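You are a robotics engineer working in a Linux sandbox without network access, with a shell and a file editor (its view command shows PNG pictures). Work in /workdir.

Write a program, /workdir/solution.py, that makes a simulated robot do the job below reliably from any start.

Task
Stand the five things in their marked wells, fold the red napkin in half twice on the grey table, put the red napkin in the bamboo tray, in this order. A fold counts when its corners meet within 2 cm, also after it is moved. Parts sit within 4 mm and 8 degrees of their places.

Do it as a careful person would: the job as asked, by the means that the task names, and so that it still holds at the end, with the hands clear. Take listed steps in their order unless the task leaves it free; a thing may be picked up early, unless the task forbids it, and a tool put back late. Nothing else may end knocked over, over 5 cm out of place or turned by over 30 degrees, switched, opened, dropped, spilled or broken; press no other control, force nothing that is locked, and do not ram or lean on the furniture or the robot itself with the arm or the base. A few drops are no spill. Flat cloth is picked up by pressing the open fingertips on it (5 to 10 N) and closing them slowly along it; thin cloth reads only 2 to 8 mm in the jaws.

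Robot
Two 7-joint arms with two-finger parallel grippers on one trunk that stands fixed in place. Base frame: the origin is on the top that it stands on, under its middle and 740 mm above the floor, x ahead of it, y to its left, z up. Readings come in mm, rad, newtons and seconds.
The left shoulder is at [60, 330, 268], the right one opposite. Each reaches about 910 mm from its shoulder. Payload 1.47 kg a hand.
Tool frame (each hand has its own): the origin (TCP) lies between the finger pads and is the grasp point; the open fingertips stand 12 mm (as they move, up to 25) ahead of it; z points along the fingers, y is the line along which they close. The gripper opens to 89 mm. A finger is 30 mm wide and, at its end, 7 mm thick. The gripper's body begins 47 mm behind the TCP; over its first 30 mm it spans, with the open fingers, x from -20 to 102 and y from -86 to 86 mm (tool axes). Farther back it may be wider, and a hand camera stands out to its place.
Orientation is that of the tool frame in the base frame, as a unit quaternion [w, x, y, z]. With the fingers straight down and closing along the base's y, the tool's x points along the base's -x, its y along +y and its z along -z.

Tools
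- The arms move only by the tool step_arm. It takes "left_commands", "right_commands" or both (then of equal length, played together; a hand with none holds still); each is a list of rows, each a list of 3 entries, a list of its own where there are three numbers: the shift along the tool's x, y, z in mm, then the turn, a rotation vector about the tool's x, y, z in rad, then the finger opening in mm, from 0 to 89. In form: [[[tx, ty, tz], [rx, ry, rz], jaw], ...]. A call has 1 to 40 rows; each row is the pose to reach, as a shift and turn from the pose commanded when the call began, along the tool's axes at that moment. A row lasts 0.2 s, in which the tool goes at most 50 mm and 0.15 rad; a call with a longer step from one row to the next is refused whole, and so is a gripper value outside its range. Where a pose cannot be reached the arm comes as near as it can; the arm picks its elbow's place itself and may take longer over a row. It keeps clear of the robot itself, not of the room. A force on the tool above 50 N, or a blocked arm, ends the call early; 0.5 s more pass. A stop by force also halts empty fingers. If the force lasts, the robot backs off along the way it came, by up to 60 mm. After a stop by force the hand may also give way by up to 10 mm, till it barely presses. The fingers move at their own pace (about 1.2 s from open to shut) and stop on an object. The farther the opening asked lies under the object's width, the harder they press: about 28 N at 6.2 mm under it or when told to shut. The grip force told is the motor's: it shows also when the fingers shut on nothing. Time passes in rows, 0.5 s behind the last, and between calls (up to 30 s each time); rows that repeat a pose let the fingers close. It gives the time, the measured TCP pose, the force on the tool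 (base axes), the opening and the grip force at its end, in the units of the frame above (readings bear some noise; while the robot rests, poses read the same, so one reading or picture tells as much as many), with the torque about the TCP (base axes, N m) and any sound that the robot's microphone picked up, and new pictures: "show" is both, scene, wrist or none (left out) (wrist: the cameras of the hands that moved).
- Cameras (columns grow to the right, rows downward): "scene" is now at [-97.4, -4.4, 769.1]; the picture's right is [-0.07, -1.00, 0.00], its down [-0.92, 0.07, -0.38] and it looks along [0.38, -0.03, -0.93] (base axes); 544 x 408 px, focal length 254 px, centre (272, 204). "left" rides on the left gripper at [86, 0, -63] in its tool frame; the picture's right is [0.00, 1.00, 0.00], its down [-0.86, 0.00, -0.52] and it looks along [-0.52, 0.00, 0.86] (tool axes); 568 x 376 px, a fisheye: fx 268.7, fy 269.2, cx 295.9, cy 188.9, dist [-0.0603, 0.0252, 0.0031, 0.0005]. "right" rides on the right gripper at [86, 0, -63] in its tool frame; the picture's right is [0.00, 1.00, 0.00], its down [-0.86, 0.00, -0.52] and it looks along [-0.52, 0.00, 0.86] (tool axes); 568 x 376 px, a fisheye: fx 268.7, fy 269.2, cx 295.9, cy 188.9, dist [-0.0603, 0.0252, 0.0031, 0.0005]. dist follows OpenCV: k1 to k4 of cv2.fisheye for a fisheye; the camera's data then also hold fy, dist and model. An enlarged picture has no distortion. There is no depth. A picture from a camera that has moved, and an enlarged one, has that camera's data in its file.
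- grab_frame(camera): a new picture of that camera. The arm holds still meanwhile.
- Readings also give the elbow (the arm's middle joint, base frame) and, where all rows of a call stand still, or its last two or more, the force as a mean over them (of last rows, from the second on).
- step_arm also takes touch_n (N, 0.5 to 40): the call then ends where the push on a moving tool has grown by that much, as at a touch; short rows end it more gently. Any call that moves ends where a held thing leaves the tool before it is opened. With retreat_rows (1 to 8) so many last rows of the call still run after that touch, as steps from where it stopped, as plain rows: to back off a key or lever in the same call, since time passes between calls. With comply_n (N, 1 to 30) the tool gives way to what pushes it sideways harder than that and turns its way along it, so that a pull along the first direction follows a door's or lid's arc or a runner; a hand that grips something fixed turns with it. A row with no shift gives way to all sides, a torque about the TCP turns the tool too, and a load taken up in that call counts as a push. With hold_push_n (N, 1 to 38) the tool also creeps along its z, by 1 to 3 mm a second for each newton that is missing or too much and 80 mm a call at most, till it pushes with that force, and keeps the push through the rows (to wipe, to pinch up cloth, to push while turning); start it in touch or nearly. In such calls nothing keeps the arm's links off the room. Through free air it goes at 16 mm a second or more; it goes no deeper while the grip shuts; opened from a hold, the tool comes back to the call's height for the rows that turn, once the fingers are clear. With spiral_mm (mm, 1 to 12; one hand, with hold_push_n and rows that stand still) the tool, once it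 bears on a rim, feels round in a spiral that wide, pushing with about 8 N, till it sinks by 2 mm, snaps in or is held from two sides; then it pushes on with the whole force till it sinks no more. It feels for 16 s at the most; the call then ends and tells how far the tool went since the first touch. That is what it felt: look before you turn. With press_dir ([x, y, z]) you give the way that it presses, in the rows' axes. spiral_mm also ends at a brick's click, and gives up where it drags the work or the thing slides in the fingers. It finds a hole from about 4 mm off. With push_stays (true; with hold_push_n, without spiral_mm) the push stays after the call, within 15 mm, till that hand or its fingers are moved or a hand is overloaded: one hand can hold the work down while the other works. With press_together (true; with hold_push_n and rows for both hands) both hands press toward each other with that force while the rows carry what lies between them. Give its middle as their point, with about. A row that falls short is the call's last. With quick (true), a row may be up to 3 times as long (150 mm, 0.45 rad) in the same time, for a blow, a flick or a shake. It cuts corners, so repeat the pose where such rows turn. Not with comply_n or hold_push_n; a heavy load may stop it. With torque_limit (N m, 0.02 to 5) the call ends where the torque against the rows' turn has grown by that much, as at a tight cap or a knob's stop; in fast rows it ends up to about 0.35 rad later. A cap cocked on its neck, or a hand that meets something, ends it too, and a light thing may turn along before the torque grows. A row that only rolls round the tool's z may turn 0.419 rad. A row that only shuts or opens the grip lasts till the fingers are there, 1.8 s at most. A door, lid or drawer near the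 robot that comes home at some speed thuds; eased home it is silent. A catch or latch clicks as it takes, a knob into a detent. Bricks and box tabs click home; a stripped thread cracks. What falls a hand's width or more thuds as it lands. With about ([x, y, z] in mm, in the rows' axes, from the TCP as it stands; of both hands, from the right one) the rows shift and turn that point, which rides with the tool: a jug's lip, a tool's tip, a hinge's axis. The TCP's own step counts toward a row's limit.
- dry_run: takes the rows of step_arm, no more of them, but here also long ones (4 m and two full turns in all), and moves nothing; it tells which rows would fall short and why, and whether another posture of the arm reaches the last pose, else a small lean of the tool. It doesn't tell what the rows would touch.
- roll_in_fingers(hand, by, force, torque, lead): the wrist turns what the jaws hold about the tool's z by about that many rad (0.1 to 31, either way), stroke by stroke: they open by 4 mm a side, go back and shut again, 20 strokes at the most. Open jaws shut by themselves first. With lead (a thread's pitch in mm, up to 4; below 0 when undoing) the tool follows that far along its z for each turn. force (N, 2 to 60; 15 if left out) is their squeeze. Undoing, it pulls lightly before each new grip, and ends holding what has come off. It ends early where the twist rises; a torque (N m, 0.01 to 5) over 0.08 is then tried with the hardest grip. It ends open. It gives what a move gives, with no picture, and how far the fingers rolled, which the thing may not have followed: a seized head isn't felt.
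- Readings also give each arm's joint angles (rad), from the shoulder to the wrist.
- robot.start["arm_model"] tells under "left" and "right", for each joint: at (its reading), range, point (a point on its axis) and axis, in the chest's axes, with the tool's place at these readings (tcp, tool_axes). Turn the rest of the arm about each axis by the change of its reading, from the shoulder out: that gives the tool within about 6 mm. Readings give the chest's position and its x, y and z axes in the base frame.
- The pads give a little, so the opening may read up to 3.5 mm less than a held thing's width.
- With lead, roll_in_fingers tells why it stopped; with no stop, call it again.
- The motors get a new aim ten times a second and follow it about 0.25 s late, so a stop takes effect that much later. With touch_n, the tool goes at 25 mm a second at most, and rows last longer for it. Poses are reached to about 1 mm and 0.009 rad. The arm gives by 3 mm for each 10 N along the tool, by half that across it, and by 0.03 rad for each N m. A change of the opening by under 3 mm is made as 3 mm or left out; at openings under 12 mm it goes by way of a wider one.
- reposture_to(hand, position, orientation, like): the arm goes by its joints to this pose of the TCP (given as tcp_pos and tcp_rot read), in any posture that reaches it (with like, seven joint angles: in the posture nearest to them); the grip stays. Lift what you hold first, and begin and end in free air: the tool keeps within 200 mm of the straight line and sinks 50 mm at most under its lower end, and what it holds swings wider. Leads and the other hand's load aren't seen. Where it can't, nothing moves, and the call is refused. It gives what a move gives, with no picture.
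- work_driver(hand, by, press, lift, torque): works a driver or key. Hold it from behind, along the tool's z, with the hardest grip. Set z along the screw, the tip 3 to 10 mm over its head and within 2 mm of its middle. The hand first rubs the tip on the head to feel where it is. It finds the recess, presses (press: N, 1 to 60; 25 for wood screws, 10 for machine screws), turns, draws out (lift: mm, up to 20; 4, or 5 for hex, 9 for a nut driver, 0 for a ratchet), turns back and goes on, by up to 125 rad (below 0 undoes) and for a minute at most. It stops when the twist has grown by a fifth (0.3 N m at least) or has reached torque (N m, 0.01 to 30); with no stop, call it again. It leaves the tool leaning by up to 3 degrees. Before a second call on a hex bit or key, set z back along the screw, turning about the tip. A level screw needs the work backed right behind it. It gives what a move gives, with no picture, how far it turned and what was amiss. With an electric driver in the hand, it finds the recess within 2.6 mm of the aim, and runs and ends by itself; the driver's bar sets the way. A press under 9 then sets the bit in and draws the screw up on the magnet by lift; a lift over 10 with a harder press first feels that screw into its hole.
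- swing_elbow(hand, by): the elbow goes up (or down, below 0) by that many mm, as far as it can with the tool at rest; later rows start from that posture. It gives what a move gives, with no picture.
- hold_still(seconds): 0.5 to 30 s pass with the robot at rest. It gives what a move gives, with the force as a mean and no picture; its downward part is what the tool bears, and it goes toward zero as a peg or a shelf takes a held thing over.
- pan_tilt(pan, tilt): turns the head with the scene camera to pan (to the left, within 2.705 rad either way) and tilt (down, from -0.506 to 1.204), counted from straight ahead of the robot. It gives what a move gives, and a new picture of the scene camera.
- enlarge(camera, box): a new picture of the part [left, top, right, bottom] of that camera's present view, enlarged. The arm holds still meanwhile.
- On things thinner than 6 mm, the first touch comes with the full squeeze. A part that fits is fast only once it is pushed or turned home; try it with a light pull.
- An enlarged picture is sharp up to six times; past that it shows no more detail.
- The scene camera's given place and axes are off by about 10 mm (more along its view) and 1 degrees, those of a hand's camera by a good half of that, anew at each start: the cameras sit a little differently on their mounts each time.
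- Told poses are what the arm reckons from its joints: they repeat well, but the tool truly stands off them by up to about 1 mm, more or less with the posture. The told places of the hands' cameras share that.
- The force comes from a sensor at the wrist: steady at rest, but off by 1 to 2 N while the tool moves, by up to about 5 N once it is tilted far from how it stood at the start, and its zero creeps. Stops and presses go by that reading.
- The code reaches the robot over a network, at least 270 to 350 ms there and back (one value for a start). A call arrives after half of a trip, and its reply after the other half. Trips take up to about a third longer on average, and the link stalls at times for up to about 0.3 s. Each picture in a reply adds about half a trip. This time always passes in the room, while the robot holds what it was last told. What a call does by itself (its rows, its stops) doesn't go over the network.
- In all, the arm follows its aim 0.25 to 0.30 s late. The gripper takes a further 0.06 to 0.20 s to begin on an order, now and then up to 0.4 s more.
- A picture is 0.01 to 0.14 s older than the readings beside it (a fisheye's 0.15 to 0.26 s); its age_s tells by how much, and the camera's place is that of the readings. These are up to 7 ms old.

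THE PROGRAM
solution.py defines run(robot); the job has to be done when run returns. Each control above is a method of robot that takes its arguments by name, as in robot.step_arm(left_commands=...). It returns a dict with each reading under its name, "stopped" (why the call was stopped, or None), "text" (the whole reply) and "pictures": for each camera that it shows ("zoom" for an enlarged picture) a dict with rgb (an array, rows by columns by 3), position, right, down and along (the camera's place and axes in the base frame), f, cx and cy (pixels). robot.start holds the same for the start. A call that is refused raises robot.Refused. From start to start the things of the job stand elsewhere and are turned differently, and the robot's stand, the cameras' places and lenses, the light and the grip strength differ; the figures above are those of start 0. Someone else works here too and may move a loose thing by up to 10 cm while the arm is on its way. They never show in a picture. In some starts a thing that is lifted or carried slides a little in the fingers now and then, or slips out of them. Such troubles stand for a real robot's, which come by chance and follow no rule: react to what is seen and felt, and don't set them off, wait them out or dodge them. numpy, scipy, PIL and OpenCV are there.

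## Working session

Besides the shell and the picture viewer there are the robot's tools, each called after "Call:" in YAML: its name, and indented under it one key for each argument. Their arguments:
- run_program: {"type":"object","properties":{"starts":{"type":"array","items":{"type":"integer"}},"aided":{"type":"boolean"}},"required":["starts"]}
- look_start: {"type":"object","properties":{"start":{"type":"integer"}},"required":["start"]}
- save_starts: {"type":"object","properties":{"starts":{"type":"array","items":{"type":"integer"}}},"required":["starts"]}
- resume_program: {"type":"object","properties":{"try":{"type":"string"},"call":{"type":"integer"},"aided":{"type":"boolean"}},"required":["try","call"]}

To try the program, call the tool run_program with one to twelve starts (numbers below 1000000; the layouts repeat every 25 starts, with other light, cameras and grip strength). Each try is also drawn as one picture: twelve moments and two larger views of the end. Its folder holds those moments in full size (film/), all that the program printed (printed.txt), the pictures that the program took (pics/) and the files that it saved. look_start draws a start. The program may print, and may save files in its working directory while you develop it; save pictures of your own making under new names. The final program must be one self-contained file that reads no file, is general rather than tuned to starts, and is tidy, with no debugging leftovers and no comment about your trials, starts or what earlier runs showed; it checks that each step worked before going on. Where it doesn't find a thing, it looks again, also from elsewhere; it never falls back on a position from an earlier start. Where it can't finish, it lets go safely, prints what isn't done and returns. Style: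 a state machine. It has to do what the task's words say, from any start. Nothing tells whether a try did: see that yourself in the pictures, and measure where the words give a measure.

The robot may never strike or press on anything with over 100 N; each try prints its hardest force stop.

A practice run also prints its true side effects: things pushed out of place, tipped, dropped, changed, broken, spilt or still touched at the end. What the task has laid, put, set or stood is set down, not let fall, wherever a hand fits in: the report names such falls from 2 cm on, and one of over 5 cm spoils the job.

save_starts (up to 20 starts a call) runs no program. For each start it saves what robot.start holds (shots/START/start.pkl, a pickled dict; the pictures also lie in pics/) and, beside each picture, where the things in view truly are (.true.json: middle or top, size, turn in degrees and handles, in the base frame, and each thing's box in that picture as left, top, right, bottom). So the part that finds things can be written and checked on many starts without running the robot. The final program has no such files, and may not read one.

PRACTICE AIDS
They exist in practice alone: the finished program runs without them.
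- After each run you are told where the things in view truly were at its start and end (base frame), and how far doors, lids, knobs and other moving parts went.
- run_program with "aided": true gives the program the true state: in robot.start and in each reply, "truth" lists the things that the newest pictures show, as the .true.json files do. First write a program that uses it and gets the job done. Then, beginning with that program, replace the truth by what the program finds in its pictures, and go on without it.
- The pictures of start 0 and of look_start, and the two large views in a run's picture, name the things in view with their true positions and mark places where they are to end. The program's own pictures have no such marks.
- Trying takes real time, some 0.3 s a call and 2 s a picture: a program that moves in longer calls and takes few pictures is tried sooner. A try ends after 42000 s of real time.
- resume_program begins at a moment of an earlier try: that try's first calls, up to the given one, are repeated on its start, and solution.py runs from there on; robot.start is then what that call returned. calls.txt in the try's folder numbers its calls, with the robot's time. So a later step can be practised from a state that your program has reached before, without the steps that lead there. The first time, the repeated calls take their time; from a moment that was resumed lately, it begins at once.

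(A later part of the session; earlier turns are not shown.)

View /workdir/pics/a.png

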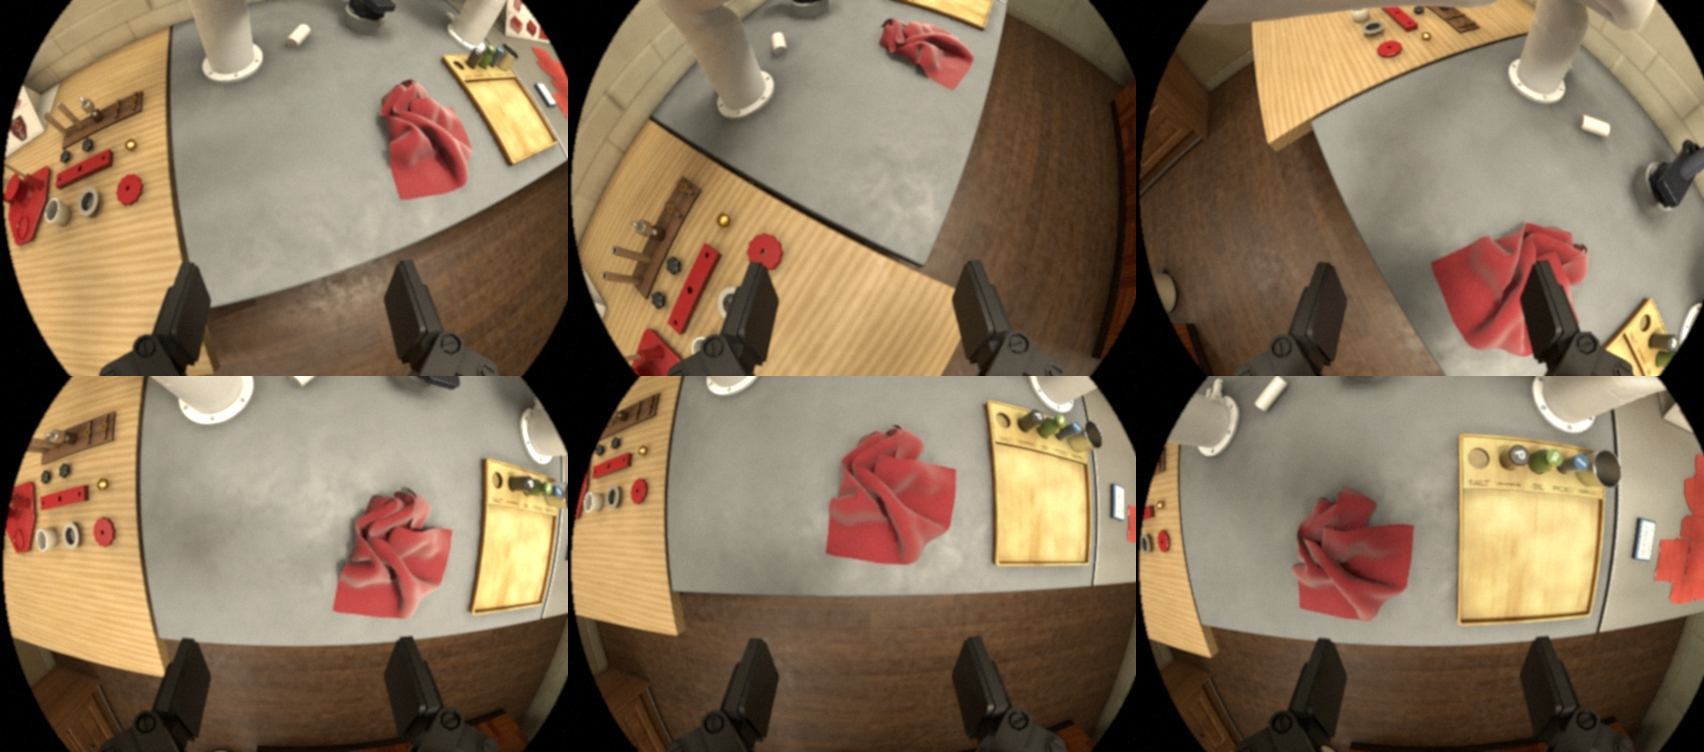

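```bash
cd /workdir && wc -l src/*.py && cat build.py && cat dev/lim.py && cat src/a_motion.py
```

```text
   419 src/a_motion.py
   227 src/b_vision.py
   214 src/c_things.py
   203 src/d_cloth.py
   377 src/e_hands.py
   594 src/f_job.py
  2034 total
"""build.py [dev tail files...]: concatenates src/*.py (and dev tails) into solution.py"""
import sys,glob
text=''.join(open(f).read() for f in sorted(glob.glob('src/*.py')))
for f in sys.argv[1:]: text+='\n\n'+open(f).read()
open('solution.py','w').write(text); compile(text,'solution.py','exec'); print(len(text.split('\n')),'lines')
MOST_TROUBLES=7; MOST_SPREADS=9
CAP=140*60
_lg=Logged.__getattr__
def _capped(s,name):
    if time.time()-s.t0>CAP: raise RuntimeError('WALL CAP')
    return _lg(s,name)
Logged.__getattr__=_capped
from collections import Counter
from dataclasses import dataclass, replace
from functools import lru_cache
from itertools import combinations, islice, permutations, product

import cv2
import numpy as np
from scipy.optimize import least_squares
from scipy.spatial.transform import Rotation

PI = np.pi
HANDS = ("left", "right")
UP = np.array([0.0, 0.0, 1.0])

# Lengths are in mm and angles in rad, in the base frame. A hand's pose is the array
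# [x, y, z, heading, pitch, roll]: heading is the way its camera side faces. A positive pitch
# swings the fingers from straight down toward that way, a positive roll to the left of it.

WALL_X = -115.0         # no part of an arm's axis goes farther back than this
FOOT_ROOM = 74.0        # the hand stays this far from the axis of an arm's foot
FINGERTIP = 23.5        # nearly shut fingertips stand this far ahead of the TCP
GIVE = 0.3              # of an arm along its tool, for each newton
HOVER = 170.0           # at this height a hand is clear of all that stands on the table
LEFT_PARK = np.array([0, -0.1, -0.8, 2.0, 0, 1.3, -2.0])    # joint angles, clear of the tray


class Trouble(Exception):
    """A step did not work out."""


# ---------------------------------------------------------------- geometry

def unit(angle):
    return np.array([np.cos(angle), np.sin(angle)])


def angle_of(vector):
    return float(np.arctan2(vector[1], vector[0]))


def wrap(angle):
    return (angle + PI) % (2 * PI) - PI


def length(vector):
    return np.linalg.norm(vector, axis=-1)


def turned(points, angle):
    """Plane points turned about the origin."""
    c, s = np.cos(angle), np.sin(angle)
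    return np.asarray(points) @ np.array([[c, s], [-s, c]])


def at_height(points, z):
    points = np.asarray(points, float)
    return np.concatenate([points, np.zeros(points.shape[:-1] + (1,)) + z], axis=-1)


def ring(count):
    return unit(np.arange(count) * 2 * PI / count).T


def matrix_of(rotvec):
    return cv2.Rodrigues(np.asarray(rotvec, float))[0]


def rotvec_of(matrix):
    return Rotation.from_matrix(matrix).as_rotvec()


def pose_of(xy, z, heading, pitch=0.0, roll=0.0):
    return np.array([xy[0], xy[1], z, heading, pitch, roll], float)


def axes_of(pose):
    """The tool's axes as the columns of a matrix."""
    (c, s), (cp, sp), (cr, sr) = unit(pose[3:]).T
    pitched = np.array([[cp * c, s, sp * c], [cp * s, -c, sp * s], [sp, 0.0, -cp]])
    return pitched @ [[1, 0, 0], [0, cr, -sr], [0, sr, cr]]


def raised(pose, by):
    return pose + [0, 0, by, 0, 0, 0]


def hovering(pose):
    return raised(pose, max(0.0, HOVER - pose[2]))


def shifted(pose, by):
    return pose + [by[0], by[1], 0, 0, 0, 0]


def steps_between(start, goal, stride, turn=0.14):
    """Poses from after start up to goal, at most stride and turn apart."""
    change = goal - start
    count = int(np.ceil(max(length(change[:3]) / stride, length(change[3:]) / turn, 1)))
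    return [start + change * (i + 1) / count for i in range(count)]


def finger_length(opening):
    """How far the fingertips stand ahead of the TCP."""
    return FINGERTIP - 11.5 * (opening / 89) ** 2.6


@lru_cache
def hand_points(opening):
    """Points all over the fingers, knuckles, camera and the body's near end, in the tool frame."""
    half = opening / 2
    parts = [((-15, 15), (half, half + 8), (6, FINGERTIP)),
             ((-15, 15), (half, half + 13), (-20, 5)),
             ((-15, 15), (half, half + 20), (-33, -20)),
             ((-15, 15), (half, half + 32), (-47, -34)),
             ((-20, 20), (0, max(half + 42, 60)), (-77, -47)),
             ((30, 102), (0, 22), (-85, -45)),
             ((-42, 42), (0, 55), (-140, -80))]
    points = []
    for part in parts:
        lines = [np.linspace(a, b, int(np.ceil((b - a) / 11)) + 1) for a, b in part]
        points.append(np.stack(np.meshgrid(*lines), -1).reshape(-1, 3))
    points = np.vstack(points)
    return np.vstack([points, points * [1, -1, 1]])


def paced(starts, goals, stride):
    """Straight tracks of equal length that bring each hand through its goals, all in step."""
    tracks = {hand: [starts[hand]] for hand in goals}
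    for stage in zip(*goals.values()):
        count = max(len(steps_between(track[-1], goal, stride)) for track, goal in zip(tracks.values(), stage))
        for track, goal in zip(tracks.values(), stage):
            track += list(np.linspace(track[-1], goal, count + 1)[1:])
    return {hand: track[1:] for hand, track in tracks.items()}


# ---------------------------------------------------------------- arms

HAND_BALLS = np.array([[0, 0, 0, 25], [0, 28, -55, 32], [0, -28, -55, 32], [70, 0, -65, 36],
                       [0, 0, -110, 48], [0, 0, -180, 48], [0, 0, -240, 32]])   # middle and radius, in the tool frame
MAST_BALLS = np.array([[-15, 0, z, 50] for z in (30, 100, 170)])    # the same for the head's mast


def room_between(one, other):
    """The least room between two sets of balls."""
    return (length(one[:, None, :3] - other[:, :3]) - one[:, 3:] - other[:, 3]).min()


class Arm:
    """Kinematics of one arm, to foresee where its joints and its elbow will go."""

    def __init__(self, model, chest):
        self.zero = np.array(model["at"])
        self.low, self.high = np.array(model["range"]).T
        self.points = np.array(model["point"]) + chest
        self.axes = np.array(model["axis"]) / length(model["axis"])[:, None]
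        self.tcp = np.array(model["tcp"]) + chest
        self.tool = np.array(model["tool_axes"]).T
        self.foot = self.points[0, :2]

    def forward(self, joints):
        """The TCP, the tool's axes, and a point and the direction of each joint's axis."""
        turn, shift = np.eye(3), np.zeros(3)
        points, axes = np.empty((7, 3)), np.empty((7, 3))
        for i in range(7):
            points[i], axes[i] = turn @ self.points[i] + shift, turn @ self.axes[i]
            step = matrix_of(axes[i] * (joints[i] - self.zero[i]))
            turn, shift = step @ turn, step @ (shift - points[i]) + points[i]
        return turn @ self.tcp + shift, turn @ self.tool, points, axes

    def solve(self, pose, joints, free=np.ones(7), rounds=10):
        """Joint angles for the pose by least change of the free joints, or None."""
        want, usable = axes_of(pose), free
        for _ in range(rounds):
            tcp, tool, points, axes = self.forward(joints)
            error = np.r_[(pose[:3] - tcp) / 300, cv2.Rodrigues(want @ tool.T)[0].ravel()]
            if np.abs(error).max() < 2e-3:
                return joints
            jacobian = np.vstack([np.cross(axes, tcp - points).T / 300, axes.T]) * usable
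            change = jacobian.T @ np.linalg.solve(jacobian @ jacobian.T + 1e-4 * np.eye(6), error)
            wanted = joints + change / max(1.0, 2 * np.abs(change).max())
            joints = np.clip(wanted, self.low + 0.05, self.high - 0.05)
            usable = usable * (joints == wanted)
        return None

    def is_sound(self, joints):
        """Whether there is such a posture and its elbow is off the wall."""
        return joints is not None and self.forward(joints)[2][2:5, 0].min() > WALL_X

    def posture(self, pose):
        """Joint angles for the pose with the elbow as straight up as it can be, or None."""
        wrist = pose[:3] - 247 * axes_of(pose)[:, 2]
        bearing, side = angle_of(wrist[:2] - self.foot), np.sign(self.axes[0, 2])
        seed = np.array([side * bearing, 0, 0, 2.0, 0, 1.1, side * wrap(bearing - pose[3])])
        joints = self.solve(pose, seed, np.array([1, 1, 0, 1, 1, 1, 1]), 30)
        joints = self.solve(pose, seed, rounds=30) if joints is None else joints
        return joints if self.is_sound(joints) else None

    def follow(self, joints, poses):
        """Joint angles after the poses are followed in turn; None if that is unsound."""
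        for pose in poses:
            joints = self.solve(pose, joints)
            if not self.is_sound(joints):
                return None
        return joints

    def meets_wall(self, joints, poses):
        """Whether following the poses would swing the elbow back toward the wall."""
        limit = min(WALL_X - 20, self.forward(joints)[2][2:5, 0].min() - 5)
        for pose in poses:
            joints = self.solve(pose, joints)
            if joints is None or self.forward(joints)[2][2:5, 0].min() < limit:
                return joints is not None
        return False

    def foot_room(self, pose, opening):
        """How near the hand comes to the axis of its own arm's foot."""
        return length((hand_points(opening) @ axes_of(pose).T + pose[:3])[:, :2] - self.foot).min()

    def balls(self, joints):
        """Balls that fill the arm and its hand, as rows of middle and radius."""
        tcp, tool, points, _ = self.forward(joints)
        links = [np.linspace(points[a], points[b], 6) for a, b in ((1, 3), (3, 5))]
        column = np.linspace(at_height(self.foot, 0), points[1], 5)
        return np.vstack([np.c_[np.vstack([column, *links]), np.full(17, 48)],
                          np.c_[HAND_BALLS[:, :3] @ tool.T + tcp, HAND_BALLS[:, 3]]])

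    def elbow_lean(self, joints):
        """How far the elbow stands beside the upright plane through shoulder and wrist."""
        points = self.forward(joints)[2][:, :2] - self.foot
        return abs(turned(points[3], -angle_of(points[4]))[1])


class Rig:
    """The robot's controls in terms of poses in the base frame."""

    def __init__(self, robot):
        self.robot = robot
        self.reading = robot.start
        chest = np.array(robot.start["chest position"])
        self.arms = {hand: Arm(robot.start["arm_model"][hand], chest) for hand in HANDS}
        self.jaw = {hand: min(89.0, self.gap(hand)) for hand in HANDS}
        self.aim = {hand: self.measured(hand) for hand in HANDS}
        self.fix = {camera: np.zeros(6) for camera in HANDS + ("scene",)}

    def gap(self, hand):
        return float(self.reading[hand + "_finger_gap"])

    def force(self, hand):
        return np.array(self.reading[hand + "_force"], float)

    def joints(self, hand):
        return np.array(self.reading[hand + "_joint angles"], float)

    def measured(self, hand):
        w, x, y, z = self.reading[hand + "_tcp_rot"]
        return (np.array(self.reading[hand + "_tcp_pos"], float),
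                Rotation.from_quat([x, y, z, w]).as_matrix())

    def pose(self, hand):
        """The pose last commanded."""
        place, axes = self.aim[hand]
        return np.r_[place, angle_of(axes[:, 0]), np.arcsin(axes[2, 0]), np.arctan2(-axes[2, 1], -axes[2, 2])]

    def rows(self, hand, poses, jaws):
        place, axes = self.aim[hand]
        return [[(axes.T @ (pose[:3] - place)).tolist(),
                 rotvec_of(axes.T @ axes_of(pose)).tolist(), float(jaw)]
                for pose, jaw in zip(poses, jaws)]

    def play(self, tracks, jaws=None, **options):
        """Plays a list of poses for each hand, together. Returns why it stopped, or None.

        jaws gives a hand one opening, or one for each pose.
        """
        if any(self.arms[hand].meets_wall(self.joints(hand), poses) for hand, poses in tracks.items()):
            return "an elbow would meet the wall"
        count = max(len(poses) for poses in tracks.values())
        jaws = {hand: np.zeros(count) + (jaws or {}).get(hand, self.jaw[hand]) for hand in tracks}
        first = 0
        while first < count:
            last = min(count, first + 40)
            while max(abs(poses[last - 1][3] - poses[first][3]) for poses in tracks.values()) > 2.7:
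                last -= 1
            commands = {hand + "_commands": self.rows(hand, poses[first:last], jaws[hand][first:last])
                        for hand, poses in tracks.items()}
            self.reading = self.robot.step_arm(**commands, **options)
            stopped = self.reading["stopped"]
            for hand, poses in tracks.items():
                self.jaw[hand] = float(jaws[hand][last - 1])
                self.aim[hand] = poses[last - 1][:3].copy(), axes_of(poses[last - 1])
                if "hold_push_n" in options and not stopped:
                    self.aim[hand][0][2] = self.measured(hand)[0][2] - GIVE * self.force(hand)[2]
                elif stopped or self.lag(hand) > 6:
                    self.aim[hand] = self.measured(hand)
            if stopped:
                return stopped
            first = last
        return None

    def lag(self, hand):
        return float(length(self.measured(hand)[0] - self.aim[hand][0]))

    def lines(self, goals, stride=45.0):
        """Tracks in straight lines through each hand's goals, turning the short way to the first."""
        starts = {hand: self.pose(hand) for hand in goals}
        for hand, start in starts.items():
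            start[3] = goals[hand][0][3] + wrap(start[3] - goals[hand][0][3])
        return paced(starts, goals, stride)

    def move(self, goals, stride=45.0, jaw=None):
        """Moves the hands in straight lines through their goals, and checks that they arrive."""
        stopped = self.play(self.lines(goals, stride), None if jaw is None else dict.fromkeys(goals, jaw))
        if stopped or any(length(self.measured(hand)[0] - poses[-1][:3]) > 6 for hand, poses in goals.items()):
            raise Trouble(stopped or "a hand fell short of its goal")

    def feel(self, goals, stride, force):
        """Moves the hands slowly toward their goals. Returns whether they met something."""
        return bool(self.play(self.lines(goals, stride), touch_n=force))

    def set_jaws(self, hands, opening):
        self.play({hand: [self.pose(hand)] for hand in hands}, dict.fromkeys(hands, opening))

    def reaches(self, goals):
        """Whether the robot itself finds each hand's goals in reach, taken in turn."""
        commands = {hand + "_commands": self.rows(hand, poses, [self.jaw[hand]] * len(poses))
                    for hand, poses in goals.items()}
        return "short" not in self.robot.dry_run(**commands)["text"]

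    def can_follow(self, hand, goals):
        """Whether an arm can take its hand through the goals from its present posture, and stay sound."""
        poses = self.lines({hand: goals})[hand]
        return self.arms[hand].follow(self.joints(hand), poses) is not None and self.reaches({hand: goals})

    def room_along(self, goals, obstacles):
        """The least room between the arms while the hands go through their goals.

        It is below zero where an arm cannot follow, or meets the robot or a ball given as an obstacle.
        """
        tracks = paced({hand: poses[0] for hand, poses in goals.items()}, goals, 70)
        joints = {hand: self.arms[hand].posture(poses[0]) for hand, poses in goals.items()}
        room = np.inf
        for stage in zip(*tracks.values()):
            for hand, pose in zip(tracks, stage):
                if joints[hand] is not None:
                    joints[hand] = self.arms[hand].follow(joints[hand], [pose])
                if joints[hand] is None or self.arms[hand].foot_room(pose, 44) < FOOT_ROOM:
                    return -np.inf
            arms = [self.arms[hand].balls(joints[hand]) for hand in joints]
            room = min([room] + [room_between(*pair) for pair in combinations(arms, 2)])
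            if room < 0 or room_between(np.vstack(arms), np.vstack([obstacles, MAST_BALLS])) < 0:
                return -np.inf
        return room

    def repose(self, hand, joints):
        """Brings an arm into a posture by its joints, through free air."""
        place, axes = self.arms[hand].forward(joints)[:2]
        x, y, z, w = Rotation.from_matrix(axes).as_quat()
        try:
            self.reading = self.robot.reposture_to(hand=hand, position=place.tolist(),
                                                   orientation=[w, x, y, z], like=joints.tolist())
        except self.robot.Refused as refusal:
            raise Trouble(f"the {hand} arm cannot change its posture: {refusal}")
        self.aim[hand] = place, axes
        if self.reading["stopped"] or self.lag(hand) > 6:
            self.aim[hand] = self.measured(hand)
            raise Trouble(f"the {hand} arm did not arrive")

    def park_left(self):
        """Takes the left arm out of the way; where no way is found, from a little farther to the left."""
        for attempts_left in (3, 2, 1, 0) if np.abs(self.joints("left") - LEFT_PARK).max() > 0.3 else ():
            try:
                return self.repose("left", LEFT_PARK)
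            except Trouble:
                if not attempts_left:
                    raise
                self.play(self.lines({"left": [self.pose("left") + (15, 90, 40, 0, 0, 0)]}))

    def route(self, hand, goal):
        """A straight way to the goal that keeps the arm sound and its elbow up, or None."""
        arm, poses = self.arms[hand], self.lines({hand: [goal]})[hand]
        joints = arm.follow(self.joints(hand), poses)
        return poses if joints is not None and arm.elbow_lean(joints) < 90 else None

    def travel(self, hand, goal, jaw=None):
        """Takes an empty hand to a pose in free air: straight if it can, else by its joints."""
        poses = self.route(hand, goal)
        if poses is None or self.play({hand: poses}, None if jaw is None else {hand: jaw}) \
                or length(self.measured(hand)[0] - goal[:3]) > 6:
            joints = self.arms[hand].posture(goal)
            if joints is None:
                raise Trouble(f"the {hand} hand cannot reach its goal")
            self.repose(hand, joints)
            if jaw is not None and abs(jaw - self.gap(hand)) > 2:
                self.set_jaws([hand], jaw)

    def look(self, camera, around=None):
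        """A new picture at rest: the whole view, or enlarged so that it just holds the points."""
        self.reading = self.robot.hold_still(seconds=0.5)
        if around is None:
            picture = self.robot.grab_frame(camera=camera)["pictures"][camera]
        else:
            whole = self.foreseen(camera)
            pixels = whole.project(np.asarray(around, float))
            size = np.array(whole.rgb.shape[1::-1])
            box = np.r_[np.clip(pixels.min(0), 0, size - 20), np.clip(pixels.max(0) + 1, 20, size)]
            picture = self.robot.enlarge(camera=camera, box=[int(v) for v in box])["pictures"]["zoom"]
        return View(picture, self.fix[camera], self.hand_of(camera))

    def hand_of(self, camera):
        return (*self.measured(camera), self.gap(camera)) if camera in HANDS else None

    def foreseen(self, camera):
        """The camera's view from where it is now, with the picture taken at the start."""
        picture = dict(self.robot.start["pictures"][camera])
        if camera in HANDS:
            place, axes = self.measured(camera)
            picture["position"] = place + axes @ CAMERA_PLACE
            picture["right"], picture["down"], picture["along"] = CAMERA_AXES @ axes.T
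        return View(picture, self.fix[camera])
```

```bash
cd /workdir && cat src/b_vision.py
```

```text
# ---------------------------------------------------------------- cameras

CAMERA_PLACE = np.array([86.0, 0.0, -63.0])
CAMERA_AXES = np.array([[0, 1, 0], [-0.8555, 0, -0.5178], [-0.5178, 0, 0.8555]])
STRAIGHT_DOWN = 0.544   # the pitch at which a hand's camera looks straight down


class View:
    """A picture and its camera. fix is the camera's true shift and turn on its mount."""

    def __init__(self, picture, fix, hand=None):
        self.picture, self.hand = picture, hand
        self.rgb = np.asarray(picture["rgb"], np.float32)
        self.focal = np.array([picture["f"], picture.get("fy", picture["f"])], float)
        self.centre = np.array([picture["cx"], picture["cy"]], float) - 0.5
        self.dist = picture["dist"] if picture.get("model") == "fisheye" else None
        self.mount(fix)

    def mount(self, fix):
        told = np.array([self.picture[name] for name in ("right", "down", "along")], float)
        self.place = np.array(self.picture["position"], float) + fix[:3] @ told
        self.axes = matrix_of(fix[3:]).T @ told

    def project(self, points):
        local = (points - self.place) @ self.axes.T
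        flat = local[..., :2] / np.maximum(local[..., 2:], 1.0)
        if self.dist is not None:
            radius = np.maximum(length(flat), 1e-9)
            slant = np.arctan(radius)
            bent = slant * np.polyval([*self.dist[::-1], 1.0], slant ** 2)
            flat = flat * (bent / radius)[..., None]
        return flat * self.focal + self.centre

    def sample(self, image, points, outside=0):
        """The image's values where a two-dimensional array of points is seen."""
        return cv2.remap(image, self.project(points).astype(np.float32), None, cv2.INTER_LINEAR,
                         borderValue=(outside,) * 4)

    def open_part(self):
        """1 where the picture shows the room, 0 where it shows the hand or lies off the lens."""
        mask = np.ones(self.rgb.shape[:2], np.float32)
        if self.dist is not None:
            rows, columns = np.indices(mask.shape)
            mask[np.hypot(columns - self.centre[0], rows - self.centre[1]) > 1.04 * self.focal[0]] = 0
        if self.hand is not None:
            place, axes, opening = self.hand
            half, tip = opening / 2, finger_length(max(opening, 0.0)) + 2
            boxes = [((-17, 17), (side * (half - 2), side * (half + wide)), ends)
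                     for side in (-1, 1) for wide, ends in ((14, (-25, tip)), (38, (-60, tip - 44)))]
            for box in boxes + [((-20, 24), (-90, 90), (-70, -45))]:
                corners = np.stack(np.meshgrid(*[np.linspace(*ends, 3) for ends in box]), -1)
                pixels = self.project(corners.reshape(-1, 3) @ axes.T + place)
                cv2.fillConvexPoly(mask, cv2.convexHull(np.clip(pixels, -9e3, 9e3).astype(np.int32)), 0)
        return mask


class Plan:
    """A square grid of places in a level plane; rows run along x and columns along y."""

    def __init__(self, low, high, cell):
        self.low, self.cell = np.array(low, float), cell
        lines = [np.arange(a, b, cell) for a, b in zip(low, high)]
        self.places = np.stack(np.meshgrid(*lines, indexing="ij"), -1)

    def draw(self, view, image, z, outside=0):
        return view.sample(image, at_height(self.places, z), outside)

    def place_of(self, pixels):
        """Places of (column, row) pairs."""
        return self.low + np.asarray(pixels, float)[..., ::-1] * self.cell

    def pixel_of(self, places):
        return ((np.asarray(places, float) - self.low) / self.cell)[..., ::-1]


def blurred(image, sigma):
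    return cv2.GaussianBlur(image, (0, 0), sigma)


def trace_circle(view, image, middle, z, radius, reach, rising=False, mask=None):
    """Follows a level circle's edge, looking reach to either side of where it is expected.

    Returns its middle, its radius and the share of its round that was seen as an edge.
    rising asks for an image that grows brighter outward.
    """
    ways, middle = ring(72), np.array(middle, float)
    mask = view.open_part() if mask is None else mask
    share = 0.0
    for span in (reach, max(reach / 2.5, 1.2), 1.2):
        offsets = np.linspace(-span, span, 41)
        points = at_height(middle + ways[:, None] * (radius + offsets)[:, None], z)
        slope = np.gradient(view.sample(image, points).reshape(72, 41, -1), offsets, axis=1)
        slope = slope.mean(-1) if rising else length(slope)
        slope[:, [0, -1]] = 0
        best = slope.argmax(1)
        usable = (view.sample(mask, points).min(1) > 0.99) & (slope.max(1) > 1.5) & (best > 1) & (best < 39)
        if usable.sum() < 12:
            return middle, radius, 0.0
        design, edges = np.c_[ways, np.ones(72)][usable], offsets[best][usable]
        weights, change = np.ones(len(edges)), np.zeros(3)
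        for scale in (span, span / 2, span / 4, 0.35, 0.35):
            change = np.linalg.solve((design.T * weights) @ design + np.diag([0.05, 0.05, 2.0]),
                                     (design.T * weights) @ edges)
            weights = 1 / (1 + ((edges - design @ change) / scale) ** 2) ** 2
        middle, radius = middle + change[:2], radius + change[2]
        share = np.sum(np.abs(edges - design @ change) < 0.6) / 72
    return middle, radius, share


# ---------------------------------------------------------------- tray

TRAY_SIZE = np.array([300.0, 258.0])
TRAY_RIM = 20.0
TRAY_FLOOR = 5.0
TRAY_OPEN = np.array([[-64.0, -123.0], [144.0, 123.0]])    # the open part, from the tray's middle
WELL_TOP = 21.5
WELLS = np.array([[-112.0, y] for y in (-100.0, -54.0, -6.0, 39.0, 90.0)])
WELL_RADII = np.array([16.0, 16.0, 18.0, 13.0, 28.0])


def on_tray(tray, points):
    """Base-frame places of points given in the frame of a tray at (x, y, turn)."""
    return tray[:2] + turned(points, tray[2])


def beyond_tray(tray, places):
    """How far places lie outside the tray; below zero they lie within it."""
    return (np.abs(turned(places - tray[:2], -tray[2])) - TRAY_SIZE / 2).max(-1)


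def corners_of(low, high):
    return np.array([low, [high[0], low[1]], high, [low[0], high[1]]], float)


def find_tray(view):
    """The tray's rough (x, y, turn): a yellow rectangle of its size with no yellow round it."""
    plan = Plan((-20, -400), (680, 660), 5.0)
    red, green, blue = np.moveaxis(plan.draw(view, blurred(view.rgb, 1.0), TRAY_RIM) + 8, -1, 0)
    tint = np.log(np.sqrt(red * green) / blue)
    table = np.abs(plan.places - (250, 0)).max(-1) < 220
    grey = np.median(tint[table & (red / green < 1.25 * np.percentile((red / green)[table], 10))])
    yellow = ((tint - grey > 0.22) & (green > 0.62 * red) & (green > 45)).astype(np.float32)
    offsets = Plan((-225, -225), (226, 226), 5.0).places
    best = (0.0, None)
    for turn in np.radians(np.arange(-24, 25, 3)):
        beyond = beyond_tray(np.array([0, 0, turn]), offsets)
        inner, outer = beyond < 0, (beyond > 0) & (beyond < 30)
        pattern = (inner / inner.sum() - 0.8 * outer / outer.sum()).astype(np.float32)
        score = cv2.filter2D(yellow, -1, pattern, borderType=cv2.BORDER_CONSTANT)
        if score.max() > best[0]:
            best = score.max(), np.r_[plan.places.reshape(-1, 2)[score.argmax()], turn]
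    return best[1] if best[0] > 0.5 else None


def find_wells(view, tray, wanted, reach):
    """Middles of the wanted wells, by number, that are seen within reach of where they were."""
    light = blurred(view.rgb[..., :2].mean(-1), 0.8)
    mask = view.open_part()
    middles = on_tray(tray, WELLS)
    margin = reach + 45
    plan = Plan(middles.min(0) - margin, middles.max(0) + margin, 1.0)
    flat = blurred(np.log(plan.draw(view, light, WELL_TOP) + 10), 1.5)
    clear = cv2.erode(plan.draw(view, mask, WELL_TOP), np.ones((9, 9)))
    slopes = np.array(np.gradient(flat)) * clear
    slopes *= 0.03 / np.maximum(np.hypot(*slopes), 0.03)
    offsets = Plan((-32, -32), (33, 33), 1.0).places
    rims = {}
    for i in wanted:
        band = np.exp(-0.5 * (length(offsets) - WELL_RADII[i]) ** 2)
        outward = offsets / np.maximum(length(offsets), 1)[..., None] * (band / band.sum())[..., None]
        rims[i] = sum(cv2.filter2D(slopes[k].astype(np.float32), -1, outward[..., k]) for k in (0, 1))
    shifts = Plan((-reach, -reach), (reach + 1, reach + 1), 1.0).places
    broad = {i: cv2.dilate(rim, np.ones((7, 7))) + rim for i, rim in rims.items()}
    best = (-np.inf, middles)
    for turn in np.radians(np.arange(-6, 7, 2)):
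        row = middles[2] + turned(middles - middles[2], turn)
        score = sum(cv2.remap(broad[i], plan.pixel_of(row[i] + shifts).astype(np.float32), None, 1)
                    for i in wanted) - 0.01 * abs(turn)
        if score.max() > best[0]:
            best = score.max(), row + shifts.reshape(-1, 2)[score.argmax()]
    found = {}
    for i in wanted:
        near = np.where(length(plan.places - best[1][i]) < 7, rims[i], -1)
        guess = plan.places.reshape(-1, 2)[near.argmax()]
        middle, radius, share = trace_circle(view, light, guess, WELL_TOP, WELL_RADII[i], 3.0, True, mask)
        if share > 0.5 and abs(radius / WELL_RADII[i] - 1) < 0.12:
            found[i] = middle
    return found


def word_slimness(view, tray, well):
    """Length over height of the word that is printed beside a well."""
    cells = Plan((-83, WELLS[well, 1] - 21), (-69, WELLS[well, 1] + 21), 0.4).places
    light = view.sample(view.rgb.mean(-1), at_height(on_tray(tray, cells), WELL_TOP))
    paper = cv2.morphologyEx(blurred(light, 1.0), cv2.MORPH_CLOSE, np.ones((11, 11)))
    ink = 1 - blurred(light, 1.0) / np.maximum(paper, 1)
    across, along = cells[ink > 0.45 * np.percentile(ink, 98)].T
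    return np.ptp(np.percentile(along, [3, 97])) / max(np.ptp(np.percentile(across, [8, 92])), 1.0)


def read_labels(view, tray):
    """The well for each label. Three go by their size; PEPPER is a slimmer word than SALT."""
    salt, pepper = sorted((0, 1), key=lambda well: word_slimness(view, tray, well))
    return {"SALT": salt, "PEPPER": pepper, "OIL": 2, "PICKS": 3, "WATER": 4}


def calibrate(sightings, tray, fix, known):
    """Fits the tray's place, and the camera's mount unless it is known, to the wells as seen.

    sightings lists (view, well numbers, pixels). Returns the tray, the camera's fix and
    the largest miss in mm.
    """
    def misses(values):
        found = []
        for view, numbers, pixels in sightings:
            view.mount(values[3:])
            wells = at_height(on_tray(values[:3], WELLS[numbers]), WELL_TOP)
            found.append((view.project(wells) - pixels) * (view.place[2] - WELL_TOP) / view.focal)
        return np.concatenate(found).ravel()

    guess = np.r_[tray, fix]
    spread = np.r_[100, 100, 0.1, np.array([5, 5, 8, 0.01, 0.01, 0.01]) * (0.02 if known else 1)]
    fit = least_squares(lambda values: np.r_[misses(values) / 0.5, (values - guess) / spread],
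                        guess, x_scale=spread)
    return fit.x[:3], fit.x[3:], np.abs(misses(fit.x)).max()
```

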